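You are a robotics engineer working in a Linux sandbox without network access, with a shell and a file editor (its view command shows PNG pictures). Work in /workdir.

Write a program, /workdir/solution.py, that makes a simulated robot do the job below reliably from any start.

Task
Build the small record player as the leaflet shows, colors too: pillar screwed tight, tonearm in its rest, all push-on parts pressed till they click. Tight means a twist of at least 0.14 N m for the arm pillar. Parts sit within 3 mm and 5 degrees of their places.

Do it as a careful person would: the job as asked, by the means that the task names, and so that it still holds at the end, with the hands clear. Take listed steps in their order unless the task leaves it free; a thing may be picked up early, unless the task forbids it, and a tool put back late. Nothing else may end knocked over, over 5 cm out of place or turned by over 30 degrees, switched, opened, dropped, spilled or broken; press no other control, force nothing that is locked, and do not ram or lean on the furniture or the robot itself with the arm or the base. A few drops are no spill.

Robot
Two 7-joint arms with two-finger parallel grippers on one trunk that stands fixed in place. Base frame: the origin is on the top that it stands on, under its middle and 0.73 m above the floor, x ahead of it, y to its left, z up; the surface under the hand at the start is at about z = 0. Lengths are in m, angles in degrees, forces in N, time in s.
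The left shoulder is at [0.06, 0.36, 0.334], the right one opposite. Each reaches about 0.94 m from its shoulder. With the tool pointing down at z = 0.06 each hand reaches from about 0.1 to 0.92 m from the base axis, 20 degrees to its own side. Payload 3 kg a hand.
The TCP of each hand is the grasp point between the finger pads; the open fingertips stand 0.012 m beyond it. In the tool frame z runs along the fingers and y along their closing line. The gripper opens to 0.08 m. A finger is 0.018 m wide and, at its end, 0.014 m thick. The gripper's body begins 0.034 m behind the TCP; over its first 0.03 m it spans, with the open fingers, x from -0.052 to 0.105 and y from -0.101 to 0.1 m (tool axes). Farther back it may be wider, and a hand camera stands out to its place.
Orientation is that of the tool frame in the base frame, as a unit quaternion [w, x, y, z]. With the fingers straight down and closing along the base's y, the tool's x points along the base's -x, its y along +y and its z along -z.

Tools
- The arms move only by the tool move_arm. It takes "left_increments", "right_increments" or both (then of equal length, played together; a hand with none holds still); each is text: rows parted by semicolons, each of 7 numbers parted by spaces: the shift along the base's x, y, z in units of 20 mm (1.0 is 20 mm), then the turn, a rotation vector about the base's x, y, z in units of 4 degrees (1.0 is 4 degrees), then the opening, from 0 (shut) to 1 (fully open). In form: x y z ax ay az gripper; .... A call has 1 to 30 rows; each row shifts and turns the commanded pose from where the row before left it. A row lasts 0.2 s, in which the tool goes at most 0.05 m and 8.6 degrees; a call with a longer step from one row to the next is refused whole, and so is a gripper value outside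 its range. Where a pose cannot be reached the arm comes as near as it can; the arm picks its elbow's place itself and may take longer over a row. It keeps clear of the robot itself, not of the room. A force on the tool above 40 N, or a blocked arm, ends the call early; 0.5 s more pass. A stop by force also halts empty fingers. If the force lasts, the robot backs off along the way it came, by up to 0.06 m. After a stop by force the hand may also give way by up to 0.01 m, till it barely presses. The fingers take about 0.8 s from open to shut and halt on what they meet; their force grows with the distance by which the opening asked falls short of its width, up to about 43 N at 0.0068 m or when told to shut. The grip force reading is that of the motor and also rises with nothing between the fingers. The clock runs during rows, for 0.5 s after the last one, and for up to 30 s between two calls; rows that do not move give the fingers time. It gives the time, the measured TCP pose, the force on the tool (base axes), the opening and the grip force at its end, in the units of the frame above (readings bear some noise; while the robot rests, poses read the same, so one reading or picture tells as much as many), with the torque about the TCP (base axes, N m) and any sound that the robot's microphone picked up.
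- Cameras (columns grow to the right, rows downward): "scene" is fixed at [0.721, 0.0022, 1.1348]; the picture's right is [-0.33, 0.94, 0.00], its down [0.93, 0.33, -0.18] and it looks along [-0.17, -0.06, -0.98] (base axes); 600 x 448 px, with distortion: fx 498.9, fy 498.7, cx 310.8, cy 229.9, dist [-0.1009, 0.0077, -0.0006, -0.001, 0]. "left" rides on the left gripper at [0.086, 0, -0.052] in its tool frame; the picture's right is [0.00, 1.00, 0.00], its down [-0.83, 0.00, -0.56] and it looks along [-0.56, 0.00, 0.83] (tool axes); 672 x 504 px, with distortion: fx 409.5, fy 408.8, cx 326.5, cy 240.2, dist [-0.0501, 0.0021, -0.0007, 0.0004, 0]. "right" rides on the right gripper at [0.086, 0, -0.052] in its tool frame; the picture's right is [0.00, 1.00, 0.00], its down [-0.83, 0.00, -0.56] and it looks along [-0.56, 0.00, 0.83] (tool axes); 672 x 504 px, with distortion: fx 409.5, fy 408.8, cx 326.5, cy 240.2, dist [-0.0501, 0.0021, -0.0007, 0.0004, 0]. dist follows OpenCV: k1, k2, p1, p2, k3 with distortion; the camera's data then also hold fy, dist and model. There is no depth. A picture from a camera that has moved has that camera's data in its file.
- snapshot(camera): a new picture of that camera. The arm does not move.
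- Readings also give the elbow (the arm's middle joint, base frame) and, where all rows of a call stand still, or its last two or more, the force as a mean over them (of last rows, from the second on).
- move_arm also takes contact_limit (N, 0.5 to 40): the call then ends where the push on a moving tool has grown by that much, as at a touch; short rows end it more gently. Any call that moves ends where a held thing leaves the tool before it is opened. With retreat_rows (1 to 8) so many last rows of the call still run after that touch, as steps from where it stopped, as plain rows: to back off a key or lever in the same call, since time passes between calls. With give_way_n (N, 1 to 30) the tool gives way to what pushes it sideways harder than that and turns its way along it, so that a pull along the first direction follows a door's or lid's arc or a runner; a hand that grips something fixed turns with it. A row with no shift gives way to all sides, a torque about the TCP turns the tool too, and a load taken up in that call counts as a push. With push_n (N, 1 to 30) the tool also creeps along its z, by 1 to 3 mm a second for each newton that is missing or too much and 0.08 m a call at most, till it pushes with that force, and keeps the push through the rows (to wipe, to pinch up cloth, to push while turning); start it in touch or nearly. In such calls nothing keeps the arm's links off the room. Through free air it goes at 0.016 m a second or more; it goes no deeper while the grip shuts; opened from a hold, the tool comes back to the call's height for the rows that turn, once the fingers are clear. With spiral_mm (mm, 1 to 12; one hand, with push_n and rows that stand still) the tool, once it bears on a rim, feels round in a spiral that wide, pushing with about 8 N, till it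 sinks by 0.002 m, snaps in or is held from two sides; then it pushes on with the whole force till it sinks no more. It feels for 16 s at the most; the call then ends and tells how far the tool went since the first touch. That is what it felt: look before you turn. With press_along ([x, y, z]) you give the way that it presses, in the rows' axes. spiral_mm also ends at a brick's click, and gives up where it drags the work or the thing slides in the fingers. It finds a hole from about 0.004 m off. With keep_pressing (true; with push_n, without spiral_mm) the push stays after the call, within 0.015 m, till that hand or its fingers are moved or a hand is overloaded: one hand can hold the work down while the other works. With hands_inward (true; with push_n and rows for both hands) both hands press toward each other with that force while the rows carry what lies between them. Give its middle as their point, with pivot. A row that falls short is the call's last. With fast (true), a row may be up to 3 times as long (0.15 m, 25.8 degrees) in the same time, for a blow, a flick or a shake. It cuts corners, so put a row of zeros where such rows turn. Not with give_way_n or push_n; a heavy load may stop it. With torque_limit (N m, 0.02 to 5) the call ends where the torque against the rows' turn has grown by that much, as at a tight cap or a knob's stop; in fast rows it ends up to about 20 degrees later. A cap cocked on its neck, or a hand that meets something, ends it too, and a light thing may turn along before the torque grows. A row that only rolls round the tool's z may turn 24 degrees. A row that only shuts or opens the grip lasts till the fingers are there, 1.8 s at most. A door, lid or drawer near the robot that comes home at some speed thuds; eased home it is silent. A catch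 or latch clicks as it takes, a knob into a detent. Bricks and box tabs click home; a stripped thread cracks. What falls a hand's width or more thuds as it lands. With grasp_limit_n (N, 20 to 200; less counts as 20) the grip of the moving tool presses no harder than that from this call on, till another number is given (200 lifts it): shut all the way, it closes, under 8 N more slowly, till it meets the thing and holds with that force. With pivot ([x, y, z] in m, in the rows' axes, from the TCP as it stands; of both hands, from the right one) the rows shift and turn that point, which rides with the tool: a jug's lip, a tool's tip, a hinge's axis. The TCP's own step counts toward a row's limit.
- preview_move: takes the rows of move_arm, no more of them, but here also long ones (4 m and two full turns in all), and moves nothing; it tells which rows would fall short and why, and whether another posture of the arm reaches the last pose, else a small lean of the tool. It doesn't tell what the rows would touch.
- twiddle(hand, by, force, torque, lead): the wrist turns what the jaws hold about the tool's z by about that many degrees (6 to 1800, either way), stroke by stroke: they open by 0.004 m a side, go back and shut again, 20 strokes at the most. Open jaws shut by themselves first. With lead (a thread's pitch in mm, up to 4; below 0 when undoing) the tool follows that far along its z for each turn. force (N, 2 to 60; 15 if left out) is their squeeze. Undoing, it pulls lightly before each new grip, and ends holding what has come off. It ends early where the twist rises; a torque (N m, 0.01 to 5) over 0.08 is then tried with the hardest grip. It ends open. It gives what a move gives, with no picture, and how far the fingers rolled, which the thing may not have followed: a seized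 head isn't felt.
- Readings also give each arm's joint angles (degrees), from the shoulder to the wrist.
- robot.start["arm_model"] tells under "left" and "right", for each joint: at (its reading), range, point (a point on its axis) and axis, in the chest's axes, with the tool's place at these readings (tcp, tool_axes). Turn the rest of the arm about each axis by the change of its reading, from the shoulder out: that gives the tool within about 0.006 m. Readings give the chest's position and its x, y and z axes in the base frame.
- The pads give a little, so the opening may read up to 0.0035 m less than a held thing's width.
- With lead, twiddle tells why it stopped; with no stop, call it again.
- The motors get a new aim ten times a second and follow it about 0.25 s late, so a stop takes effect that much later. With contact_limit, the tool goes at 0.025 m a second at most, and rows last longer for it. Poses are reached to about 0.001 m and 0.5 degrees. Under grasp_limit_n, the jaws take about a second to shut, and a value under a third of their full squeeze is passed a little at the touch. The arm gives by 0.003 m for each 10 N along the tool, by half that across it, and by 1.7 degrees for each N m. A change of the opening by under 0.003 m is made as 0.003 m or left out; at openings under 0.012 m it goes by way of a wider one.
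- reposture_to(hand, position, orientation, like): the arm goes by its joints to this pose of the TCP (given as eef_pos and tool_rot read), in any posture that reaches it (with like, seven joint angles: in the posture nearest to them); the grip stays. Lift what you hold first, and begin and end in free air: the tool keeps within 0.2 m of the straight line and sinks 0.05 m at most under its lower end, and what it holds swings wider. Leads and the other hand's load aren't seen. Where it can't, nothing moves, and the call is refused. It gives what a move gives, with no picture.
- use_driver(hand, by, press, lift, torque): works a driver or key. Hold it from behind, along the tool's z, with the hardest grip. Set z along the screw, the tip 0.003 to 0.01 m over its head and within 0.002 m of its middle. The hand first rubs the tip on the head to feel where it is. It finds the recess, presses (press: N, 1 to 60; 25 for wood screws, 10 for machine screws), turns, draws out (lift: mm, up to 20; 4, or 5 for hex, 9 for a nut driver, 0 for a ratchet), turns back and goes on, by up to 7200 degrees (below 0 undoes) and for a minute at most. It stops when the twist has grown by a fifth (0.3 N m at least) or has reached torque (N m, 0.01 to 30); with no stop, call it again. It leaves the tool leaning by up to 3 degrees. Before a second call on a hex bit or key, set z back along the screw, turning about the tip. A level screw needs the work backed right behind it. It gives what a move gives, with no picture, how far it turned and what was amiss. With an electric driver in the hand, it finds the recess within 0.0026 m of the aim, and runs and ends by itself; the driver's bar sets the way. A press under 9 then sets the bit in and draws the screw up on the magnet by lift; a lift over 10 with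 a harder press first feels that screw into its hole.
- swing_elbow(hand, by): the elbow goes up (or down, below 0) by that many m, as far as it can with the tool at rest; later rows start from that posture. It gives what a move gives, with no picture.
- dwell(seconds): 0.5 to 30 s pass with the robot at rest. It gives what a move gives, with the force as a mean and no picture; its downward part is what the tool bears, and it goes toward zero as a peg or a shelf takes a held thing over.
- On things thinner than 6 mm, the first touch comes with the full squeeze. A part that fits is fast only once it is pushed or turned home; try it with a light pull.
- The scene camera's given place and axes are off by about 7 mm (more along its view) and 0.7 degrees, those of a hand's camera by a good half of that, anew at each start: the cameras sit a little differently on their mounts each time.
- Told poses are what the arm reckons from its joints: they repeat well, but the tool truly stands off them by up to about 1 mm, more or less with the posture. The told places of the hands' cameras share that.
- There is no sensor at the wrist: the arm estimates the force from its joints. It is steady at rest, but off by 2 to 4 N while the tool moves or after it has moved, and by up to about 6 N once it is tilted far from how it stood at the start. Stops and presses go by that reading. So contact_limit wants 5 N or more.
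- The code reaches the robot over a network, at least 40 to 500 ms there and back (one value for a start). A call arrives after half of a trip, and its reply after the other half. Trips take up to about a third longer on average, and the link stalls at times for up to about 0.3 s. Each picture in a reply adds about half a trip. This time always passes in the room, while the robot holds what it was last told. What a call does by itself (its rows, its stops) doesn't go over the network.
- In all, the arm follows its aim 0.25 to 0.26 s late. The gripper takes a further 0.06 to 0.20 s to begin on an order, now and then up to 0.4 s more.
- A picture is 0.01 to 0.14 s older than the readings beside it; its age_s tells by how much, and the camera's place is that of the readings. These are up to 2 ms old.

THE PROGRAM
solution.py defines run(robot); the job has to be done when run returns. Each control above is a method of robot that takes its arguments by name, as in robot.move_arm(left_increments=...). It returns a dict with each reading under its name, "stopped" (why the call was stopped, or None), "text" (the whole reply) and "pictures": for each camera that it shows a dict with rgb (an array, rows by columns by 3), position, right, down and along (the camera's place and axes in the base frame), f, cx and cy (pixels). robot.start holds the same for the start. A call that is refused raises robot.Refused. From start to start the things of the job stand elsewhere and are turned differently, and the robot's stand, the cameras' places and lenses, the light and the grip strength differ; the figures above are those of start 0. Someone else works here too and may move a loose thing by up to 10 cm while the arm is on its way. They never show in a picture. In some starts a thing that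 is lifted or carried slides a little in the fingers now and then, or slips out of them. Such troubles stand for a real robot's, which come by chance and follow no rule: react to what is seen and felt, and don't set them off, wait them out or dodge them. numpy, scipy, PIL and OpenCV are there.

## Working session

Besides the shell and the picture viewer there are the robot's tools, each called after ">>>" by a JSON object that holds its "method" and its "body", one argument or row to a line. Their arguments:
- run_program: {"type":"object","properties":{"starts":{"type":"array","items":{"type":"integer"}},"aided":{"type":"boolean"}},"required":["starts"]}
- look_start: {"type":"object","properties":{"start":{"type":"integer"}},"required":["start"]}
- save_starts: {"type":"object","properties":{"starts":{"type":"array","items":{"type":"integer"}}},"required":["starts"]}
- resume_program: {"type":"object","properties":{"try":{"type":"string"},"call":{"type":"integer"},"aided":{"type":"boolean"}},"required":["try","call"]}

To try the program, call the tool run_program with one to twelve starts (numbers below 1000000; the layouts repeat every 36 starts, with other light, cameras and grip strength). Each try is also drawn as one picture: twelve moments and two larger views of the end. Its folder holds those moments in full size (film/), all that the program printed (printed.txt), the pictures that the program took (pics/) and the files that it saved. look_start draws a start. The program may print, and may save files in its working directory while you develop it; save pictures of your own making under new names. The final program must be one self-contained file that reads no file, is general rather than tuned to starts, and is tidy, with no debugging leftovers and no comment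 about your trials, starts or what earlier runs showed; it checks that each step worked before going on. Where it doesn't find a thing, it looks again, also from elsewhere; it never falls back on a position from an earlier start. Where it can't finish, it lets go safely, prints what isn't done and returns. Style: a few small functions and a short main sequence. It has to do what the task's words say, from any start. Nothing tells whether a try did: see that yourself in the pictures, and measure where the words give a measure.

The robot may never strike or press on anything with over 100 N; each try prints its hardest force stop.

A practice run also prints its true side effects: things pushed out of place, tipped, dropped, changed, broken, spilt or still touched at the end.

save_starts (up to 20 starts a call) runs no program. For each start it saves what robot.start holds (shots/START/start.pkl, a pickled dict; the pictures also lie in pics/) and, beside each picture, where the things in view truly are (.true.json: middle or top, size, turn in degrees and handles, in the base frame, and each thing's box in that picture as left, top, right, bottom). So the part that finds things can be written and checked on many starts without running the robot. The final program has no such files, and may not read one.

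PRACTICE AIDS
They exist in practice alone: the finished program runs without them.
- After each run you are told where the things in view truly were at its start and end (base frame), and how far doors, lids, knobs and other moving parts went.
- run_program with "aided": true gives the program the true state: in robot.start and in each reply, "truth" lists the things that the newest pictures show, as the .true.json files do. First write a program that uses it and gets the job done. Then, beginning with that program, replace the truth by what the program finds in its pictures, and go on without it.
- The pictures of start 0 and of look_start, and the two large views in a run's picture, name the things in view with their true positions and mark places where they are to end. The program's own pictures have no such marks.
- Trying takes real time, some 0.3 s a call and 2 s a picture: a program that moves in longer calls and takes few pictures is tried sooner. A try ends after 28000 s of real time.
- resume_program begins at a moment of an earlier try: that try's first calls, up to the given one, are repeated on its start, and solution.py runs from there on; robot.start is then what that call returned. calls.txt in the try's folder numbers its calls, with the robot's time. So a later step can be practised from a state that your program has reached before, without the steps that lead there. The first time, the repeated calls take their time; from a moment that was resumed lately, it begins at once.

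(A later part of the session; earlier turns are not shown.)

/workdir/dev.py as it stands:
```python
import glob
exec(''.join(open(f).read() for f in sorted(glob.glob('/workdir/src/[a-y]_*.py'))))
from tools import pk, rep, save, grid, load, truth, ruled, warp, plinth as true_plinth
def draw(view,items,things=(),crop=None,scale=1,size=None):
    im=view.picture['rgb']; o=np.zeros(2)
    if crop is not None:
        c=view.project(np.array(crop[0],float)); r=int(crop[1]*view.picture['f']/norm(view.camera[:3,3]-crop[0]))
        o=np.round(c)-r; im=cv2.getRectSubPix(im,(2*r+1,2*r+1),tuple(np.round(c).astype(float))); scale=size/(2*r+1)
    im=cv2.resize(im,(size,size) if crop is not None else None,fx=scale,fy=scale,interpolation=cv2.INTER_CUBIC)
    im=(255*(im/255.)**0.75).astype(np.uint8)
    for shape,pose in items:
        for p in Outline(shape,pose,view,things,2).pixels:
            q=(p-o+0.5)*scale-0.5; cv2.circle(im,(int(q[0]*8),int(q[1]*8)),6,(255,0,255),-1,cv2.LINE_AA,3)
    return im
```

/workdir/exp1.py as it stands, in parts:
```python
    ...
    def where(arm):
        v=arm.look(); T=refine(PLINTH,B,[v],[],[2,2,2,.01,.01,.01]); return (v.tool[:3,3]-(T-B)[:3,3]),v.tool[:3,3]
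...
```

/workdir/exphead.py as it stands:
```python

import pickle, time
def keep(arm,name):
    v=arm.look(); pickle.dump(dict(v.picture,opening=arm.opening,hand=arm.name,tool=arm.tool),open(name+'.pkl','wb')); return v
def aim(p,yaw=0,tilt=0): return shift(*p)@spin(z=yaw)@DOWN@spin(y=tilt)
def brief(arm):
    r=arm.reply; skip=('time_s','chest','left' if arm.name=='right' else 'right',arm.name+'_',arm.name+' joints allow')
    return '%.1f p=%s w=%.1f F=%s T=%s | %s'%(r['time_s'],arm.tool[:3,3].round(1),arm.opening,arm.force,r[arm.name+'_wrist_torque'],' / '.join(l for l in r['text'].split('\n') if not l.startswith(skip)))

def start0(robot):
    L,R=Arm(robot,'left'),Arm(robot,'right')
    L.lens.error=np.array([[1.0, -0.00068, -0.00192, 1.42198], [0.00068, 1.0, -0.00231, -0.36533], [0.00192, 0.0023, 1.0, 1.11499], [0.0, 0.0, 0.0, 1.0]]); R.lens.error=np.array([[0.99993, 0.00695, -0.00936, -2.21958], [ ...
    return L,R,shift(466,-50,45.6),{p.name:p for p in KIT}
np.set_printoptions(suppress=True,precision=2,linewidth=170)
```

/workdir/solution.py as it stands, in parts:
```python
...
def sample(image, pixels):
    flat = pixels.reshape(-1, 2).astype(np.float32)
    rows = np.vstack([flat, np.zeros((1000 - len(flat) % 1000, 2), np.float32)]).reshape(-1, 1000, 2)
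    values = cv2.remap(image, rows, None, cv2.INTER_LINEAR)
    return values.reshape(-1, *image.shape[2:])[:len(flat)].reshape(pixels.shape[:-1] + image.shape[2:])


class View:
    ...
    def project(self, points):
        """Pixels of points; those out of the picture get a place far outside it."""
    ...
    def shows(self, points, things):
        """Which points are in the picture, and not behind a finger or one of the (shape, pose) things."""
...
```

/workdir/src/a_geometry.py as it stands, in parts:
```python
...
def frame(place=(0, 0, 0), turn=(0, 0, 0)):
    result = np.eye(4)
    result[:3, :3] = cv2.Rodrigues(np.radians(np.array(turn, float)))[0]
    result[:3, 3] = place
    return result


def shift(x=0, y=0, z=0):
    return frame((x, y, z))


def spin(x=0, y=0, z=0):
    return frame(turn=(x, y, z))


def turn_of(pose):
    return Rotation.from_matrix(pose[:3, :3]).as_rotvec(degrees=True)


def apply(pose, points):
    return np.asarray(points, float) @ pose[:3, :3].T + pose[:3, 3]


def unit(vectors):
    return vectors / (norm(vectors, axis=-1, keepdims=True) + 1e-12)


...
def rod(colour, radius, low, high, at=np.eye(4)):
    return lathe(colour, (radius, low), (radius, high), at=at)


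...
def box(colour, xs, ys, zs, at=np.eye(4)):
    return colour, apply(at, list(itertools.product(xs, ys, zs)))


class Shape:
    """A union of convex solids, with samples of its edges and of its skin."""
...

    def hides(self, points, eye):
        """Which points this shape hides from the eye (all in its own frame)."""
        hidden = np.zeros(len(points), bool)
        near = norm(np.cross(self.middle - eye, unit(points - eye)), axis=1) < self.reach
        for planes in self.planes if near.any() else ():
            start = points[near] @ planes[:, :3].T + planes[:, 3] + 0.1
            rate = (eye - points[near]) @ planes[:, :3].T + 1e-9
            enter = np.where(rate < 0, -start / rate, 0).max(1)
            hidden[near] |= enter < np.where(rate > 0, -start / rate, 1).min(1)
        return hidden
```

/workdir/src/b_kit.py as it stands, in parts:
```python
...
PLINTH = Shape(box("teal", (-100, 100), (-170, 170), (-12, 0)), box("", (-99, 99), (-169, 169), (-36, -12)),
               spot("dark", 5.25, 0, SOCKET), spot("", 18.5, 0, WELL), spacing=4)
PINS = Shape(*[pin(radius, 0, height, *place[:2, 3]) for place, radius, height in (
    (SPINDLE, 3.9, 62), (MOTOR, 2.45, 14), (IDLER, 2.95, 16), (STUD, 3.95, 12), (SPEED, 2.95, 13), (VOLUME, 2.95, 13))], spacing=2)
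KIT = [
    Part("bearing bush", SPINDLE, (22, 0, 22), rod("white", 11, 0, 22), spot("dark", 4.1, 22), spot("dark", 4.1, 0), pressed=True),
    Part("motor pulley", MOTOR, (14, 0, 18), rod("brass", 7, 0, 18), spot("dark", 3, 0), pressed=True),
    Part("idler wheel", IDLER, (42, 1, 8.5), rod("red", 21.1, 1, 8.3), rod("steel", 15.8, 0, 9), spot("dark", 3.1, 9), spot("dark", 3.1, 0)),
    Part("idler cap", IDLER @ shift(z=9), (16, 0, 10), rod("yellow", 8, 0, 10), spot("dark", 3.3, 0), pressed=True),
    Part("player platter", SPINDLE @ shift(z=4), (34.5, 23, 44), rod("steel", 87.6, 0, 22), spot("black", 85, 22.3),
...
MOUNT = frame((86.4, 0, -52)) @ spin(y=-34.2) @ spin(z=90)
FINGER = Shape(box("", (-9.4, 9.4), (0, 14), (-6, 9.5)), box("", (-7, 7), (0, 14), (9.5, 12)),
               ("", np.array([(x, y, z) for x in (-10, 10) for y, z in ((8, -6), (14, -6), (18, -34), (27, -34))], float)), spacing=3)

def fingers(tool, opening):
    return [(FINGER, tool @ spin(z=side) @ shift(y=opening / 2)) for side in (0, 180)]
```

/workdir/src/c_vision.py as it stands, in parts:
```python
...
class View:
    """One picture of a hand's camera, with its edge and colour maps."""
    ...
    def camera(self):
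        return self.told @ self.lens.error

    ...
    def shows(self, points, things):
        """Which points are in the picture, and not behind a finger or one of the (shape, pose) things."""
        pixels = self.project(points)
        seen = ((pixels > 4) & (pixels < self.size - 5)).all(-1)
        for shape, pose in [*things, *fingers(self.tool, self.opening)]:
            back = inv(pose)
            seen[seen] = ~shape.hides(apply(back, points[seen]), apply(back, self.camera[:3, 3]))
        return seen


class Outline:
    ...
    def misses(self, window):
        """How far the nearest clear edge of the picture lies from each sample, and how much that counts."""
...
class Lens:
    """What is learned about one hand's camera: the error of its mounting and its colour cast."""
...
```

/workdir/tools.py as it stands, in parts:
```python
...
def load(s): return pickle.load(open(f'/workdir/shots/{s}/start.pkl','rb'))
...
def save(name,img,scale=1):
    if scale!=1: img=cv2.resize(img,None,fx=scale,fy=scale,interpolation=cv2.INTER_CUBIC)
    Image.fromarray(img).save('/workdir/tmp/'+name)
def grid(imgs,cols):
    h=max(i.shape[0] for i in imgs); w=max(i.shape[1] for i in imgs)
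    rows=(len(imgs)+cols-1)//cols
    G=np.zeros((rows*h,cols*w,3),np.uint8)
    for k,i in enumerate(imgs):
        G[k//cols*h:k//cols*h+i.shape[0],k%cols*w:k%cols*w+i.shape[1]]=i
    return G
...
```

View /workdir/tmp/a.png

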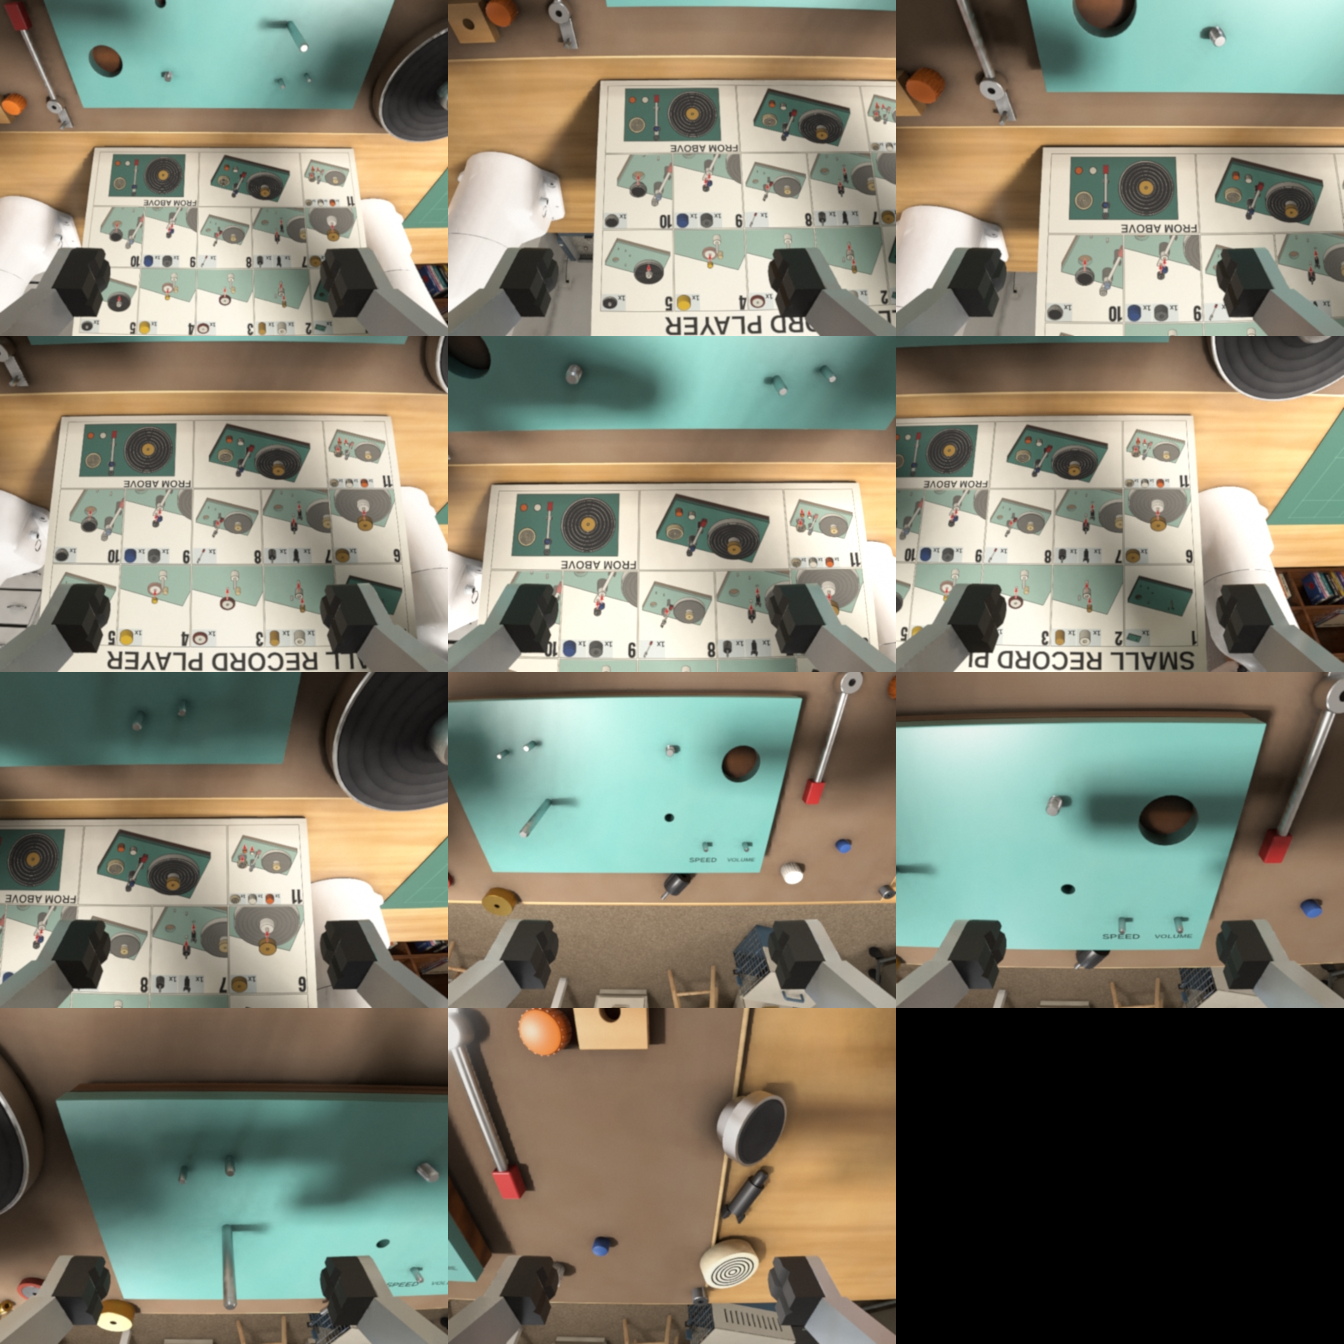

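```bash
cd /workdir && python3 - <<'E'
import re
s=open('src/a_geometry.py').read()
a=s.index('    def hides(self')
s=s[:a]+'''    def entry(self, starts, rays):
        """How far along its ray each start enters the shape, in lengths of that ray; infinite where it misses."""
        first = np.full(len(starts), np.inf)
        near = norm(np.cross(self.middle - starts, unit(rays)), axis=1) < self.reach
        for planes in self.planes if near.any() else ():
            rate = rays[near] @ planes[:, :3].T + 1e-9
            crossing = -(starts[near] @ planes[:, :3].T + planes[:, 3] + 0.1) / rate
            enter = np.where(rate < 0, crossing, 0).max(1)
            first[near] = np.minimum(first[near], np.where(enter < np.where(rate > 0, crossing, np.inf).min(1), enter, np.inf))
        return first
'''
open('src/a_geometry.py','w').write(s)
s=open('src/c_vision.py').read()
s=s.replace('''            back = inv(pose)
            seen[seen] = ~shape.hides(apply(back, points[seen]), apply(back, self.camera[:3, 3]))
''','''            local, eye = apply(inv(pose), points[seen]), apply(inv(pose), self.camera[:3, 3])
            seen[seen] = shape.entry(local, eye - local) > 1
''')
open('src/c_vision.py','w').write(s)
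s=open('src/b_kit.py').read()
s=s.replace('''

def fingers(''','''HAND = Shape(("", np.array([(x * wide, y, z) for x in (-1, 1) for y in (-102, 102) for wide, z in ((21, -34), (28, -100))], float)),
             box("", (-53, -20), (-19, 19), (-90, -47)), box("", (20, 85), (-14, 14), (-90, -60)),
             box("", (-15, 15), (-15, 15), (-32, -2), MOUNT), rod("", 48, -170, -103), box("", (-25, 25), (0, 95), (-150, -108)))


def fingers(''')
open('src/b_kit.py','w').write(s)
E
cat > src/d_terrain.py <<'E'


# ---------------------------------------------------------------- what the hands must keep off

CELL = 2
GRID = np.dstack(np.meshgrid(np.arange(0, 900, CELL), np.arange(-800, 800, CELL), indexing="ij")).astype(float)
MARGINS = np.array([0, 2, 4, 8, 14, 24])


def cells(points):
    index = np.rint((points[..., :2] - GRID[0, 0]) / CELL).astype(int)
    return tuple(np.clip(index[..., k], 0, GRID.shape[k] - 1) for k in (0, 1))


def disc(radius):
    return cv2.getStructuringElement(cv2.MORPH_ELLIPSE, (2 * radius + 1,) * 2)


def thinned(points, cell):
    return points[np.unique(np.floor(points / cell), axis=0, return_index=True)[1]]


def relief(things):
    """The height map of (shape, pose) things that stand on the table."""
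    heights = np.zeros(GRID.shape[:2], np.float32)
    for shape, pose in things:
        window = tuple(slice(index.min(), index.max() + 1) for index in cells(apply(pose, shape.edges[:, 0])))
        starts = apply(inv(pose), np.insert(GRID[window].reshape(-1, 2), 2, 1000, axis=1))
        tops = 1000 - shape.entry(starts, np.broadcast_to(-pose[2, :3], starts.shape))
        heights[window] = np.maximum(heights[window], tops.reshape(heights[window].shape))
    return heights


class Terrain:
    """A height map, widened by each of the margins."""

    BODY, TIP = thinned(HAND.points[HAND.points[:, 2] > -160], 7), thinned(FINGER.points, 3)

    def __init__(self, heights):
        self.levels = np.dstack([cv2.dilate(heights, disc(margin // CELL)) for margin in MARGINS])

    def room(self, points, rise=1.0):
        """The widest margin that is free beside all the points, and rise times as far under them; -2 if none is."""
        free = (points[..., 2:] - self.levels[cells(points)] > 0.8 + rise * MARGINS).all(-2)
        return np.r_[-2, MARGINS][free.sum(-1)]

    def hand_room(self, tool, opening, rise=0.0):
        tips = np.vstack([apply(pose, self.TIP) for _, pose in fingers(tool, opening)])
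        return min(self.room(tips, rise), self.room(apply(tool, self.BODY)) - 2)
E
cat > src/e_arm.py <<'E'


# ---------------------------------------------------------------- arms

DOWN = spin(y=180)
BALL = unit(np.array([way for way in itertools.product((-1, 0, 1), (-1, 0, 1), (-1, 0)) if any(way)], float))


class Trouble(Exception):
    """A step did not work out."""


def aim(place, yaw=0, tilt=0):
    return shift(*place) @ spin(z=yaw) @ DOWN @ spin(y=tilt)


def raised(pose, height):
    return shift(z=max(0, height - pose[2, 3])) @ pose


class Arm:
    """One arm: its kinematics, its moves and its camera."""

    def __init__(self, robot, name):
        self.robot, self.name, self.lens = robot, name, Lens()
        self.side = 1 if name == "left" else -1
        model = robot.start["arm_model"][name]
        chest = np.array(robot.start["chest position"]) * 1000
        self.zero, self.limits = np.array(model["at"]), np.array(model["range"])
        self.axes, self.anchors = unit(np.array(model["axis"])), np.array(model["point"]) * 1000 + chest
        self.home = shift(*(np.array(model["tcp"]) * 1000 + chest))
        self.home[:3, :3] = Rotation.from_matrix(np.transpose(model["tool_axes"])).as_matrix()
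        self.read(robot.start)
        self.grip, self.load = self.opening, np.zeros((0, 3))

    def read(self, reply):
        self.reply = reply
        self.tool = shift(*np.array(reply[self.name + "_eef_pos"]) * 1000)
        self.tool[:3, :3] = Rotation.from_quat(reply[self.name + "_tool_rot"], scalar_first=True).as_matrix()
        self.joints = np.array(reply[self.name + "_joint angles"])
        self.opening = reply[self.name + "_gripper_width"] * 1000
        self.force = np.array(reply[self.name + "_wrist_force"])
        return reply["stopped"]

    def chain(self, joints):
        """The tool's pose, and the axis and a point of each joint, at these joint angles."""
        link, axes, anchors = np.eye(4), [], []
        for axis, anchor, angle in zip(self.axes, self.anchors, joints - self.zero):
            step = frame(turn=axis * angle)
            step[:3, 3] = anchor - step[:3, :3] @ anchor
            link = link @ step
            axes.append(link[:3, :3] @ axis)
            anchors.append(apply(link, anchor))
        return link @ self.home, np.array(axes), np.array(anchors)

    def posture(self, pose, seed=None):
        """Joint angles that reach the pose with the elbow up (or near the seed), well inside their ranges; or None."""
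        heading = np.degrees(np.arctan2(*(pose[:2, 3] - self.anchors[0, :2])[::-1])) * self.axes[0, 2]
        liked = np.array([heading, 20, 0, 110, 0, 45, self.limits[6].mean()]) if seed is None else seed
        joints, keep = liked, np.array([1, 0.1, 4, 0.1, 1, 0.5, 0.01 if seed is None else 1]) * 1e-4
        for _ in range(25):
            tool, axes, anchors = self.chain(joints)
            error = np.r_[(pose - tool)[:3, 3] / 6, turn_of(pose @ inv(tool))]
            slopes = np.hstack([np.radians(np.cross(axes, tool[:3, 3] - anchors)) / 6, axes])
            step = np.linalg.solve(slopes @ slopes.T + np.diag(2 * keep + 1e-4 * norm(error)), slopes @ error + keep * (liked - joints))
            joints = joints + step * min(1, 40 / norm(step))
            if norm(step) < 1:
                break
        joints[6] = (joints[6] - self.limits[6].mean() + 180) % 360 - 180 + self.limits[6].mean()
        return joints if norm(error) < 1 and self.slack(joints) > 10 else None

    def slack(self, joints):
        """How many degrees the joints are from their limits and from a stretched elbow."""
        return min(np.abs(self.limits - joints[:, None]).min() if (np.diff(self.limits - joints[:, None] > 0)).all() else 0, joints[3] - 25)

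    def link_room(self, joints, terrain):
        tool, axes, (_, shoulder, _, elbow, _, wrist, _) = self.chain(joints)
        limbs = np.vstack([np.linspace(shoulder, elbow, 6)[2:], np.linspace(elbow, wrist, 8)[:-1]])
        knuckles = np.vstack([np.linspace(wrist - 75 * axes[5], wrist + 75 * axes[5], 4), apply(tool, (0, 0, -207))])
        return terrain.room(np.vstack([*(limbs[:, None] + 70 * BALL), *(knuckles[:, None] + 52 * BALL)]))

    def rows(self, poses, wait=0):
        """The rows of move_arm that lead through these poses and then stand still for a while."""
        rows, last = [], self.tool
        for pose in poses:
            step = np.r_[(pose - last)[:3, 3] / 20, turn_of(pose @ inv(last)) / 4]
            count = int(max(1, np.ceil(norm(step[:3]) / 2), np.ceil(norm(step[3:]) / 2)))
            rows, last = rows + [step / count] * count, pose
        return [" ".join("%.4f" % v for v in (*row, np.clip(self.grip / 80, 0, 1))) for row in rows + [np.zeros(6)] * wait]

    def move(self, *poses, grip=None, wait=0, **options):
        self.grip = self.grip if grip is None else grip
        return self.read(self.robot.move_arm(**{self.name + "_increments": ";".join(self.rows(poses, wait)[:30])}, **options))

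    def swing_is_free(self, start, end, terrain):
        for joints in np.linspace(start, end, int(np.abs(end - start)[:6].max() / 2 + abs(end - start)[6] / 10) + 2):
            tool = self.chain(joints)[0]
            if min(terrain.hand_room(tool, self.grip if not len(self.load) else self.opening, 1), terrain.room(apply(tool, self.load)),
                   self.link_room(joints, terrain)) < 12:
                return False
        return True

    def travel(self, goal, terrain):
        """Rises as far as needed, swings over by the joints and comes down on the goal."""
        for height in range(int(min(self.tool[2, 3], goal[2, 3])), 460, 20):
            lift, over = raised(self.tool, height), raised(goal, height)
            start, end = self.posture(lift, self.joints), self.posture(over)
            start = self.joints if start is None else start
            if end is not None and self.swing_is_free(start, end, terrain):
                break
        else:
            raise Trouble("there is no free way for the %s arm" % self.name)
        stopped = lift[2, 3] > self.tool[2, 3] + 1 and self.move(lift)
        stopped = stopped or self.read(self.robot.reposture_to(
            hand=self.name, position=list(over[:3, 3] / 1000), like=list(end),
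            orientation=list(Rotation.from_matrix(over[:3, :3]).as_quat(scalar_first=True))))
        if stopped or self.move(goal, wait=1):
            raise Trouble("the %s arm was stopped on its way: %s" % (self.name, self.reply["stopped"]))

    def look(self):
        return View(self.robot.snapshot(camera=self.name)["pictures"][self.name], self.lens, self.opening)
E
cat > t_ik.py <<'E'
from dev import *
import time
np.set_printoptions(suppress=True,precision=1,linewidth=170)
class Rb: start=load(0)
L,R=Arm(Rb,'left'),Arm(Rb,'right')
print(len(Terrain.BODY),len(Terrain.TIP))
t=time.time(); B=shift(466,-50,45); T=Terrain(relief([(PLINTH,B),(PINS,B)]+[(p.shape,B@p.seat) for p in KIT])); print(time.time()-t)
t=time.time(); print(T.hand_room(aim((466,-122,70)),30),T.hand_room(aim((466,-122,130)),30),time.time()-t)
for a in(L,R):
  for p,y,tl in [((466,0,230),0,0),((466,0,230),90,0),((466,0,230),180,0),((466,0,230),-90,0),((780,0,20),0,0),((300,0,20),0,0),((512,-250,60),30,0),((500,100,60),0,50),((500,100,60),0,-50),((500,100,60),90,50),((500,100,60),90,-50),((500,100,60),180,50),((700,-300,20),0,50),((700,-300,20),0,-50)]:
    t=time.time(); q=a.posture(aim(p,y,tl)); print(a.name,p,y,tl,q,None if q is None else (a.slack(q).round(),a.link_room(q,T)),'%.3f'%(time.time()-t))
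E
python3 t_ik.py
```

```text
2483 330
0.1111917495727539
-4 22 0.0013022422790527344
left (466, 0, 230) 0 0 [ 42.1   6.5  -0.6 126.5   0.1  47.   41.5] (np.float64(47.0), np.int64(24)) 0.003
left (466, 0, 230) 90 0 None None 0.003
left (466, 0, 230) 180 0 [  40.9    6.5    0.6  126.5   -0.1   47.  -138.4] (np.float64(47.0), np.int64(24)) 0.002
left (466, 0, 230) -90 0 [ 41.4   6.5   0.1 126.5  -0.   47.  -48.4] (np.float64(47.0), np.int64(24)) 0.001
left (780, 0, 20) 0 0 None None 0.007
left (300, 0, 20) 0 0 [ 56.9  23.2  -0.4 147.3   0.9   9.5  55.7] (np.float64(27.0), np.int64(24)) 0.003
left (512, -250, 60) 30 0 [53.8 58.7 -0.4 67.6  0.4 53.7 83.3] (np.float64(36.0), np.int64(24)) 0.004
left (500, 100, 60) 0 50 [22.7 45.2  1.  94.6 17.3 87.7 15.4] (np.float64(54.0), np.int64(24)) 0.002
left (500, 100, 60) 0 -50 None None 0.003
left (500, 100, 60) 90 50 [ 19.   26.    1.8 133.1  91.5  45.1  27.8] (np.float64(41.0), np.int64(24)) 0.002
left (500, 100, 60) 90 -50 None None 0.008
left (500, 100, 60) 180 50 [  33.8   23.4    0.8  137.2 -131.    35.5  -19.4] (np.float64(33.0), np.int64(24)) 0.003
left (700, -300, 20) 0 50 None None 0.007
left (700, -300, 20) 0 -50 None None 0.007
right (466, 0, 230) 0 0 [ 42.1   6.5  -0.6 126.6   0.1  47.   41.5] (np.float64(47.0), np.int64(24)) 0.002
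right (466, 0, 230) 90 0 [ 41.4   6.5   0.1 126.6  -0.   47.  -48.4] (np.float64(47.0), np.int64(24)) 0.001
right (466, 0, 230) 180 0 [  40.9    6.5    0.6  126.6   -0.1   47.  -138.4] (np.float64(47.0), np.int64(24)) 0.002
right (466, 0, 230) -90 0 None None 0.003
right (780, 0, 20) 0 0 [26.6 66.7 -0.  58.2  0.  54.8 26.5] (np.float64(32.0), np.int64(24)) 0.010
right (300, 0, 20) 0 0 [ 56.9  23.1  -0.4 147.4   0.9   9.5  55.6] (np.float64(27.0), np.int64(24)) 0.004
right (512, -250, 60) 30 0 [ 14.2  18.8  -0.5 143.2   0.5  18.  -16.7] (np.float64(31.0), np.int64(24)) 0.002
right (500, 100, 60) 0 50 [34.8 65.4  4.  57.8 24.7 98.6 32.1] (np.float64(33.0), np.int64(24)) 0.003
right (500, 100, 60) 0 -50 [109.3  66.9 -54.9 121.7  16.2  -2.8  67.2] (np.float64(30.0), np.int64(24)) 0.003
right (500, 100, 60) 90 50 [ 57.8  67.   -4.9  54.9 -22.6 100.6 -31.3] (np.float64(30.0), np.int64(24)) 0.002
right (500, 100, 60) 90 -50 [  37.1   36.8    5.2  113.5  100.9   33.3 -141.5] (np.float64(61.0), np.int64(24)) 0.006
right (500, 100, 60) 180 50 [ 56.3  37.1  -5.7 113.2 -97.4  34.5 -39.3] (np.float64(61.0), np.int64(24)) 0.003
right (700, -300, 20) 0 50 None None 0.007
right (700, -300, 20) 0 -50 None None 0.003
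```

```bash
cd /workdir && cat > t_ik2.py <<'E'
from dev import *
import time
np.set_printoptions(suppress=True,precision=1,linewidth=170)
class Rb: start=load(0)
L,R=Arm(Rb,'left'),Arm(Rb,'right')
def dbg(self,pose):
        heading = np.degrees(np.arctan2(*(pose[:2, 3] - self.anchors[0, :2])[::-1])) * self.axes[0, 2]
        liked = np.array([heading, 20, 0, 110, 0, 45, self.limits[6].mean()])
        joints, keep = liked, np.array([1, 0.1, 4, 0.1, 1, 0.5, 0.01]) * 1e-4
        for _ in range(40):
            tool, axes, anchors = self.chain(joints)
            error = np.r_[(pose - tool)[:3, 3] / 6, turn_of(pose @ inv(tool))]
            slopes = np.hstack([np.radians(np.cross(axes, tool[:3, 3] - anchors)) / 6, axes])
            step = np.linalg.solve(slopes @ slopes.T + np.diag(2 * keep + 1e-4 * norm(error)), slopes @ error + keep * (liked - joints))
            joints = joints + step * min(1, 40 / norm(step)); print(joints,norm(error).round(1),norm(step).round(1))
            if norm(step) < 1:
                break
dbg(L,aim((780,0,20)))
dbg(L,aim((500,100,60),0,-50))
E
python3 t_ik2.py
```

```text
[ 31.   39.1  -4.6  94.7   0.7  43.  -14.1] 83.9 90.9
[33.2 58.5 -8.1 71.3  6.8 49.7  9.9] 48.0 58.9
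[30.7 73.4 -8.3 46.8  9.5 60.4 23. ] 17.8 33.5
[28.2 81.1 -6.  32.   6.3 67.  25.4] 3.0 18.6
[26.7 90.9 -3.5 13.7  3.6 75.2 26.6] 1.4 22.7
[27.4 83.3 -2.2 27.8  2.4 68.9 26. ] 2.1 17.3
[26.5 93.3 -1.2  9.5  1.1 76.8 26.7] 1.1 22.4
[26.8 85.4 -0.7 23.9  0.8 70.7 26.4] 2.2 17.6
[26.9 69.2 -0.4 53.6  0.5 57.1 26.3] 1.0 36.4
[26.7 78.5 -0.3 36.5  0.4 64.9 26.5] 4.1 20.9
[26.6 86.4 -0.2 22.1  0.2 71.5 26.6] 1.3 17.8
[26.7 74.2 -0.1 44.4  0.1 61.3 26.5] 1.0 27.4
[26.6 82.1 -0.1 30.1  0.1 67.8 26.6] 2.3 17.5
[26.6 94.9 -0.1  6.6  0.1 78.4 26.6] 1.0 28.7
[26.6 86.6 -0.  21.7  0.  71.7 26.6] 2.7 18.4
[26.6 75.1 -0.  42.8  0.  62.1 26.6] 1.0 25.9
[26.6 82.8 -0.  28.8  0.  68.4 26.6] 2.1 17.2
[26.6 97.  -0.   2.8  0.  80.  26.6] 0.9 31.8
[26.6 88.1 -0.  18.9  0.  72.9 26.6] 3.4 19.7
[26.6 79.1 -0.  35.4  0.  65.4 26.6] 1.2 20.3
[26.6 87.3 -0.  20.4  0.  72.2 26.6] 1.3 18.4
[26.6 77.2 -0.  38.9  0.  63.8 26.6] 1.1 22.7
[26.6 84.8 -0.  25.   0.  70.1 26.6] 1.6 17.1
[26.6 67.1 -0.  57.6  0.  55.2 26.6] 0.9 42.8
[26.6 77.2 -0.  39.   0.  63.7 26.6] 5.1 22.8
[26.6 84.8 -0.  25.1  0.  70.1 26.6] 1.6 17.0
[26.6 67.  -0.  57.7  0.  55.1 26.6] 0.9 43.1
[26.6 77.2 -0.  39.1  0.  63.7 26.6] 5.1 22.9
[26.6 84.7 -0.  25.2  0.  70.1 26.6] 1.6 17.0
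[26.6 67.  -0.  57.7  0.  55.1 26.6] 0.9 43.2
[26.6 77.2 -0.  39.1  0.  63.7 26.6] 5.2 22.9
[26.6 84.7 -0.  25.2  0.  70.  26.6] 1.6 17.0
[26.6 66.9 -0.  57.8  0.  55.1 26.6] 0.9 43.2
[26.6 77.1 -0.  39.1  0.  63.7 26.6] 5.2 22.9
[26.6 84.7 -0.  25.2  0.  70.  26.6] 1.6 17.0
[26.6 66.9 -0.  57.8  0.  55.1 26.6] 0.9 43.2
[26.6 77.1 -0.  39.1  0.  63.7 26.6] 5.2 22.9
[26.6 84.7 -0.  25.3  0.  70.  26.6] 1.6 17.0
[26.6 66.9 -0.  57.8  0.  55.1 26.6] 0.9 43.2
[26.6 77.1 -0.  39.1  0.  63.7 26.6] 5.2 23.0
[ 32.4  13.4  -2.2 131.4   2.8  17.1 -27.6] 92.2 142.3
[ 38.9  14.4  -8.1 145.7  -0.8 -11.   -4.9] 66.5 107.5
[ 63.1  21.6 -27.7 149.7  15.7 -27.8  -2.7] 43.8 113.4
[ 67.9  40.8 -21.4 148.9  35.6 -48.5  15.8] 30.3 45.6
[ 66.7  43.3 -17.2 142.7  42.5 -44.   16.1] 8.1 11.5
[ 61.2  42.5 -12.  141.6  45.  -46.3  10.6] 0.9 10.0
[ 56.8  42.2  -7.8 141.   46.  -48.1   7.6] 0.3 7.1
[ 54.2  42.2  -5.2 140.6  46.5 -49.2   5.7] 0.2 4.3
[ 52.7  42.2  -3.7 140.4  46.8 -49.8   4.7] 0.1 2.5
[ 51.8  42.2  -2.9 140.3  47.  -50.2   4.1] 0.0 1.4
[ 51.3  42.2  -2.5 140.2  47.  -50.4   3.8] 0.0 0.8
```

```bash
cd /workdir && python3 - <<'E'
s=open('src/e_arm.py').read()
a=s.index('    def posture(self'); b=s.index('    def link_room')
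s=s[:a]+'''    def posture(self, pose, liked=None):
        """Joint angles near the liked ones (else with the elbow up) that reach the pose well inside their ranges, or None."""
        middle = self.limits[6].mean()
        if liked is None:
            heading = np.degrees(np.arctan2(*(pose[:2, 3] - self.anchors[0, :2])[::-1])) * self.axes[0, 2]
            found = (self.posture(pose, np.array([heading, 20, 0, 110, wrist, 45, middle - wrist])) for wrist in (0, 110, -110))
            return next((joints for joints in found if joints is not None), None)
        joints, keep = liked, np.array([1, 0.1, 4, 0.1, 1, 0.5, 0.01]) * 1e-4
        for _ in range(20):
            tool, axes, anchors = self.chain(joints)
            error = np.r_[(pose - tool)[:3, 3] / 6, turn_of(pose @ inv(tool))]
            slopes = np.hstack([np.radians(np.cross(axes, tool[:3, 3] - anchors)) / 6, axes])
            step = np.linalg.solve(slopes @ slopes.T + np.diag(2 * keep + 1e-4 * norm(error)), slopes @ error + keep * (liked - joints))
            joints = joints + step * 40 / max(40, norm(step))
            if norm(step) < 1.5 and norm(error) < 0.5:
                joints[6] = (joints[6] - middle + 180) % 360 - 180 + middle
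                return joints if self.slack(joints) > 10 else None

    def slack(self, joints):
        """How many degrees the joints are from their limits and from a stretched elbow."""
        return min(*(joints - self.limits[:, 0]), *(self.limits[:, 1] - joints), joints[3] - 30)

'''+s[b:]
open('src/e_arm.py','w').write(s)
E
python3 t_ik.py | cut -c1-140
cat > exp2.py <<'E'
def overhead(views,z,what):
    pts=np.insert(GRID[::2,::2],2,z,axis=2).reshape(-1,3); tot=np.zeros(len(pts)); n=np.zeros(len(pts))
    for v in views:
        ok=v.shows(pts,[]); tot[ok]+=sample(what(v),v.project(pts[ok])); n[ok]+=1
    return (tot/np.maximum(n,1)).reshape(GRID[::2,::2].shape[:2]).astype(np.float32)
def rough(views):
    g=overhead(views,45,lambda v:np.clip((v.logs[...,1]-v.logs[...,0]+0.03)*8,-1,1))
    s=2*cv2.boxFilter(g,-1,(85,50),normalize=False)-cv2.boxFilter(g,-1,(105,66),normalize=False)
    return GRID[::2,::2].reshape(-1,2)[s.argmax()]
def keep(arm,name):
    v=arm.look(); p=dict(v.picture,opening=arm.opening,hand=arm.name,tool=arm.tool,joints=arm.joints); pickle.dump(p,open(name+'.pkl','wb')); return v
def run(robot):
    t0=time.time()
    L,R=Arm(robot,'left'),Arm(robot,'right'); T=Terrain(np.full(GRID.shape[:2],110,np.float32)); V=[]
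    for a in(L,R):
        a.travel(aim((430,260*a.side,420),0,30),T); V.append(keep(a,'o_'+a.name))
    c=rough(V); print('plinth',c,time.time()-t0)
    R.travel(aim((330,-620,350)),T)
    for a in(L,R):
        for name,dy,z,yaws in(('c',0,210,(15,-60,-145,-200)),('s',330,230,(-140,-50,25,100))):
            for k,yaw in enumerate(yaws):
                p=np.r_[c+(0,dy*a.side),z]; az=np.degrees(np.arctan2(p[1]-360*a.side,p[0]-60))
                g=aim(p,az+a.side*((90,0,-90,-180) if name=='c' else (-180,-90,0,90))[k])
                a.travel(g,T); keep(a,'%s%d_%s'%(name,k,a.name)); print(a.name,name,k,a.joints,a.posture(g).round(),a.reply['time_s'],'%.0f'%(time.time()-t0))
        a.travel(aim((330,620*a.side,350)),T)
E
cat src/[a-y]_*.py exphead.py exp2.py > solution.py; python3 -c "import solution"
```

```text
2483 330
0.12669801712036133
-4 22 0.0012502670288085938
left (466, 0, 230) 0 0 [ 42.1   6.5  -0.6 126.5   0.1  47.   41.5] (np.float64(47.0), np.int64(24)) 0.004
left (466, 0, 230) 90 0 None None 0.007
left (466, 0, 230) 180 0 [  40.9    6.5    0.6  126.5   -0.1   47.  -138.4] (np.float64(47.0), np.int64(24)) 0.002
left (466, 0, 230) -90 0 [ 41.4   6.5   0.1 126.5  -0.   47.  -48.4] (np.float64(47.0), np.int64(24)) 0.001
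left (780, 0, 20) 0 0 None None 0.017
left (300, 0, 20) 0 0 [ 57.2  23.2  -0.6 147.3   1.4   9.5  55.3] (np.float64(27.0), np.int64(24)) 0.003
left (512, -250, 60) 30 0 [54.  58.7 -0.8 67.6  0.8 53.7 83.1] (np.float64(36.0), np.int64(24)) 0.003
left (500, 100, 60) 0 50 [22.7 45.2  1.  94.6 17.3 87.7 15.4] (np.float64(54.0), np.int64(24)) 0.002
left (500, 100, 60) 0 -50 None None 0.007
left (500, 100, 60) 90 50 [ 19.   26.    1.8 133.1  91.5  45.1  27.8] (np.float64(41.0), np.int64(24)) 0.003
left (500, 100, 60) 90 -50 None None 0.010
left (500, 100, 60) 180 50 [  33.8   23.4    0.8  137.2 -131.    35.5  -19.4] (np.float64(33.0), np.int64(24)) 0.003
left (700, -300, 20) 0 50 None None 0.017
left (700, -300, 20) 0 -50 None None 0.016
right (466, 0, 230) 0 0 [ 42.1   6.5  -0.6 126.6   0.1  47.   41.5] (np.float64(47.0), np.int64(24)) 0.002
right (466, 0, 230) 90 0 [ 41.4   6.5   0.1 126.6  -0.   47.  -48.4] (np.float64(47.0), np.int64(24)) 0.001
right (466, 0, 230) 180 0 [  40.9    6.5    0.6  126.6   -0.1   47.  -138.4] (np.float64(47.0), np.int64(24)) 0.002
right (466, 0, 230) -90 0 None None 0.007
right (780, 0, 20) 0 0 None None 0.017
right (300, 0, 20) 0 0 [ 57.2  23.1  -0.6 147.4   1.4   9.5  55.3] (np.float64(27.0), np.int64(24)) 0.003
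right (512, -250, 60) 30 0 [ 14.2  18.8  -0.5 143.2   0.5  18.  -16.7] (np.float64(31.0), np.int64(24)) 0.002
right (500, 100, 60) 0 50 [35.1 65.4  3.5 57.8 25.1 98.7 31.9] (np.float64(28.0), np.int64(24)) 0.002
right (500, 100, 60) 0 -50 [109.3  66.9 -54.9 121.7  16.2  -2.8  67.2] (np.float64(30.0), np.int64(24)) 0.003
right (500, 100, 60) 90 50 [ 57.8  67.   -4.9  54.9 -22.6 100.6 -31.3] (np.float64(25.0), np.int64(24)) 0.002
right (500, 100, 60) 90 -50 [  36.7   36.9    5.7  113.5  100.8   33.1 -141.5] (np.float64(61.0), np.int64(24)) 0.004
right (500, 100, 60) 180 50 [ 56.7  37.1  -6.1 113.2 -97.3  34.3 -39.3] (np.float64(61.0), np.int64(24)) 0.003
right (700, -300, 20) 0 50 None None 0.016
right (700, -300, 20) 0 -50 None None 0.006
```

>>> {"method": "run_program", "body": {
  "starts": [1,27]
}}

```text
start 1: the program ran to its end; ended at 98 s after 60 calls; force stops 0; side effects: none; picture: runs/009_start1/film.png
truly, at the start (base frame, m): idler wheel middle [0.526, -0.315, 0.014], turned 10.0 degrees; bearing bush middle [0.36, -0.149, 0.02], turned 79.0 degrees; player platter middle [0.354, -0.441, 0.029], turned -7.0 degrees; record weight middle [0.511, -0.419, 0.018], turned -92.0 degrees; kit tonearm middle [0.411, 0.159, 0.02], turned 100.0 degrees; counterweight middle [0.49, 0.241, 0.016], turned 90.0 degrees; speaker unit middle [0.619, 0.218, 0.022], turned 80.0 degrees; motor pulley middle [0.658, -0.512, 0.01], turned -82.0 degrees; idler cap middle [0.652, -0.064, 0.014], turned -21.0 degrees; arm pillar middle [0.385, -0.071, 0.023], turned 113.0 degrees; pivot cap middle [0.372, 0.057, 0.016], turned 44.0 degrees; speaker grille middle [0.494, 0.34, 0.009], turned 32.0 degrees; ribbed knob middle [0.589, 0.106,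 0.019], turned 169.0 degrees; ribbed knob middle [0.677, 0.12, 0.019], turned 24.0 degrees; player plinth middle [0.516, -0.1, 0.058], turned 90.0 degrees; brown project board middle [0.531, -0.1, 0.012], turned 90.0 degrees
truly, at the end (base frame, m): idler wheel middle [0.526, -0.315, 0.014], turned 10.0 degrees; bearing bush middle [0.36, -0.149, 0.02], turned 79.0 degrees; player platter middle [0.354, -0.441, 0.029], turned -7.0 degrees; record weight middle [0.511, -0.419, 0.018], turned -92.0 degrees; kit tonearm middle [0.411, 0.159, 0.02], turned 100.0 degrees; counterweight middle [0.49, 0.241, 0.016], turned 90.0 degrees; speaker unit middle [0.619, 0.218, 0.022], turned 80.0 degrees; motor pulley middle [0.658, -0.512, 0.01], turned -82.0 degrees; idler cap middle [0.652, -0.064, 0.014], turned -21.0 degrees; arm pillar middle [0.385, -0.071, 0.023], turned 113.0 degrees; arm rest middle [0.374, 0.315, 0.013], turned 179.0 degrees; pivot cap middle [0.372, 0.057, 0.016], turned 44.0 degrees; speaker grille middle [0.494, 0.34, 0.009], turned 32.0 degrees; ribbed knob middle [0.589, 0.106, 0.019], turned 169.0 degrees; ribbed knob middle [0.677, 0.12, 0.019], turned 24.0 degrees; address label middle [0.41, -0.61, 0.077], turned 90.0 degrees
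plinth [ 516. -108.] 4.951435565948486
left c 0 [ 45.7  25.3   0.  102.    0.   52.7  90.3] [ 46.  25.  -1. 102.   0.  53.  90.] 15.6 10
left c 1 [ 44.7  25.4   1.2 102.   -0.8  52.6   0.4] [ 46.  25.  -1. 102.   0.  53.  -0.] 20.5 13
left c 2 [ 42.2  25.5   4.  101.8  -2.2  52.8 -88.6] [ 45.  25.   1. 102.  -0.  53. -90.] 25.2 16
left c 3 [  42.3   25.3    3.8  102.    -2.    52.6 -178.8] [  45.   25.    1.  102.   -0.   53. -180.] 30.0 19
left s 0 [  23.4   -3.7   -6.5  139.5   -0.6   44.3 -179.4] [  16.   -4.    1.  140.    0.   44. -180.] 33.8 21
left s 1 [ 19.7  -3.9  -2.9 139.8  -0.4  43.8 -89.4] [ 16.  -4.   1. 140.   0.  44. -90.] 38.7 24
left s 2 [ 16.   -3.7   0.8 139.5   0.2  44.3  -0.1] [ 17.  -4.  -1. 140.  -0.  44.   0.] 43.5 27
left s 3 [ 12.4  -3.7   4.5 139.5   0.2  44.3  90. ] [ 18.  -4.  -1. 140.  -0.  44.  90.] 48.3 29
right c 0 [ 28.2   5.    0.8 132.   -0.6  42.8  90.7] [ 30.   5.  -1. 132.   0.  43.  90.] 59.6 35
right c 1 [ 23.3   5.2   5.6 131.9  -0.9  42.7   0.7] [ 30.   5.  -1. 132.   0.  43.  -0.] 64.3 38
right c 2 [ 27.4   5.    1.5 131.9   0.2  42.9 -89.8] [ 28.   5.   1. 132.  -0.  43. -90.] 69.1 41
right c 3 [  22.2    5.2    6.8  131.7   -1.3   43.2 -178.9] [  28.    5.    1.  132.   -0.   43. -180.] 73.9 43
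right s 0 [  -7.8   -6.1   -1.8  142.3   -0.3   43.8 -179.9] [ -10.   -6.    1.  142.    0.   44. -180.] 77.6 46
right s 1 [-11.9  -6.    2.2 142.1   0.3  44.1 -90.4] [-10.  -6.   1. 142.   0.  44. -90.] 82.4 48
right s 2 [ -9.3  -6.   -0.5 142.2   0.3  43.8  -0.3] [ -9.  -6.  -1. 142.  -0.  44.   0.] 87.2 51
right s 3 [-13.8  -6.1   4.1 142.1   0.6  44.1  89.2] [ -9.  -6.  -1. 142.  -0.  44.  90.] 92.1 54

start 27: the program ran to its end; ended at 89 s after 60 calls; force stops 0; side effects: none; picture: runs/009_start27/film.png
truly, at the start (base frame, m): idler wheel middle [0.753, -0.037, 0.014], turned -126.0 degrees; bearing bush middle [0.439, -0.106, 0.02], turned -24.0 degrees; player platter middle [0.489, -0.247, 0.031], turned 90.0 degrees; record weight middle [0.747, -0.216, 0.018], turned -105.0 degrees; kit tonearm middle [0.432, 0.168, 0.02], turned -6.0 degrees; counterweight middle [0.587, 0.464, 0.007], turned 112.0 degrees; speaker unit middle [0.748, 0.462, 0.018], turned 33.0 degrees; motor pulley middle [0.693, -0.078, 0.016], turned -22.0 degrees; idler cap middle [0.708, -0.358, 0.009], turned -85.0 degrees; arm pillar middle [0.494, 0.285, 0.023], turned -52.0 degrees; arm rest middle [0.443, 0.41, 0.017], turned -102.0 degrees; pivot cap middle [0.63, 0.339, 0.016], turned -41.0 degrees; speaker grille middle [0.713, 0.365, 0.018], turned 45.0 degrees; ribbed knob middle [0.693, 0.207, 0.019], turned 9.0 degrees; ribbed knob middle [0.559, 0.298, 0.019], turned 105.0 degrees; player plinth middle [0.566, 0.05, 0.058], turned 90.0 degrees
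truly, at the end (base frame, m): idler wheel middle [0.753, -0.037, 0.014], turned -126.0 degrees; bearing bush middle [0.439, -0.106, 0.02], turned -24.0 degrees; player platter middle [0.489, -0.247, 0.031], turned 90.0 degrees; record weight middle [0.747, -0.216, 0.018], turned -105.0 degrees; kit tonearm middle [0.432, 0.168, 0.02], turned -6.0 degrees; counterweight middle [0.587, 0.464, 0.007], turned 112.0 degrees; speaker unit middle [0.748, 0.462, 0.018], turned 33.0 degrees; motor pulley middle [0.693, -0.078, 0.016], turned -22.0 degrees; idler cap middle [0.708, -0.358, 0.009], turned -85.0 degrees; arm pillar middle [0.494, 0.285, 0.023], turned -52.0 degrees; arm rest middle [0.443, 0.41, 0.017], turned -102.0 degrees; pivot cap middle [0.63, 0.339, 0.016], turned -41.0 degrees; speaker grille middle [0.713, 0.365, 0.018], turned 45.0 degrees; ribbed knob middle [0.693, 0.207, 0.019], turned 9.0 degrees; ribbed knob middle [0.559, 0.298, 0.019], turned 105.0 degrees; carton leaflet middle [0.241, -0.78, 0.135], turned 90.0 degrees
plinth [564.  44.] 4.635071039199829
left c 0 [ 31.1  16.1   1.  116.2  -0.3  47.6  90.3] [ 33.  16.  -1. 116.   0.  48.  90.] 14.1 9
left c 1 [ 31.   16.2   1.  116.   -0.3  47.7   0.3] [ 33.  16.  -1. 116.   0.  48.  -0.] 18.4 12
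left c 2 [ 29.8  16.2   2.3 116.2  -0.7  47.3 -89.9] [ 32.  16.   1. 116.  -0.  48. -90.] 22.6 14
left c 3 [  29.6   16.1    2.6  116.4   -1.1   47.4 -179. ] [  32.   16.    1.  116.   -0.   48. -180.] 26.9 17
left s 0 [   1.8    0.8   -3.4  133.9    0.2   45.7 -180.1] [  -2.    1.    1.  134.   -0.   45. -180.] 30.0 19
left s 1 [  2.1   0.4  -3.6 134.4  -0.3  45.1 -89.4] [ -2.   1.   1. 134.  -0.  45. -90.] 34.3 21
left s 2 [  2.2   0.5  -3.8 134.4   0.   45.   -0.2] [ -1.   1.  -1. 134.   0.  45.  -0.] 38.5 24
left s 3 [  2.5   0.5  -4.1 134.4   0.1  45.   89.8] [ -1.   1.  -1. 134.   0.  45.  90.] 42.8 26
right c 0 [ 37.8  24.2   0.9 103.8   0.   52.   90.2] [ 39.  24.  -1. 104.   0.  52.  90.] 53.1 32
right c 1 [ 37.4  24.3   1.6 103.6  -1.3  52.4   0.6] [ 39.  24.  -1. 104.   0.  52.  -0.] 57.4 35
right c 2 [ 36.7  24.1   2.4 104.   -1.4  51.7 -89. ] [ 38.  24.   1. 104.  -0.  52. -90.] 61.6 37
right c 3 [  35.1   24.2    4.1  103.8   -2.6   52.3 -178.2] [  38.   24.    1.  104.   -0.   52. -180.] 65.8 40
right s 0 [  15.     1.4   -6.8  133.2    0.7   45.5 -180.6] [   8.    1.    1.  133.   -0.   45. -180.] 70.4 43
right s 1 [ 15.3   1.3  -7.  133.5   0.4  44.9 -90.3] [  8.   1.   1. 133.  -0.  45. -90.] 74.6 45
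right s 2 [ 15.6   1.5  -7.3 133.1   0.6  45.5  -0.2] [  9.   1.  -1. 133.   0.  45.  -0.] 78.9 48
right s 3 [ 16.    1.1  -7.6 133.5  -0.2  45.1  90.2] [  9.   1.  -1. 133.   0.  45.  90.] 83.2 50
```

```bash
cd /workdir; rm -f tmp/*.png; ls runs/009_start1; python3 - <<'E'
from dev import *
import pickle,glob
fs=sorted(glob.glob('runs/009_start1/*.pkl'))
save('a.png',grid([cv2.resize(pickle.load(open(f,'rb'))['rgb'],(448,336),interpolation=cv2.INTER_AREA) for f in fs],4)); print(fs)
E
```

```text
c0_left.pkl
c0_right.pkl
c1_left.pkl
c1_right.pkl
c2_left.pkl
c2_right.pkl
c3_left.pkl
c3_right.pkl
calls.txt
film
film.png
o_left.pkl
o_right.pkl
pics
printed.txt
s0_left.pkl
s0_right.pkl
s1_left.pkl
s1_right.pkl
s2_left.pkl
s2_right.pkl
s3_left.pkl
s3_right.pkl
solution.py
['runs/009_start1/c0_left.pkl', 'runs/009_start1/c0_right.pkl', 'runs/009_start1/c1_left.pkl', 'runs/009_start1/c1_right.pkl', 'runs/009_start1/c2_left.pkl', 'runs/009_start1/c2_right.pkl', 'runs/009_start1/c3_left.pkl', 'runs/009_start1/c3_right.pkl', 'runs/009_start1/o_left.pkl', 'runs/009_start1/o_right.pkl', 'runs/009_start1/s0_left.pkl', 'runs/009_start1/s0_right.pkl', 'runs/009_start1/s1_left.pkl', 'runs/009_start1/s1_right.pkl', 'runs/009_start1/s2_left.pkl', 'runs/009_start1/s2_right.pkl', 'runs/009_start1/s3_left.pkl', 'runs/009_start1/s3_right.pkl']
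```

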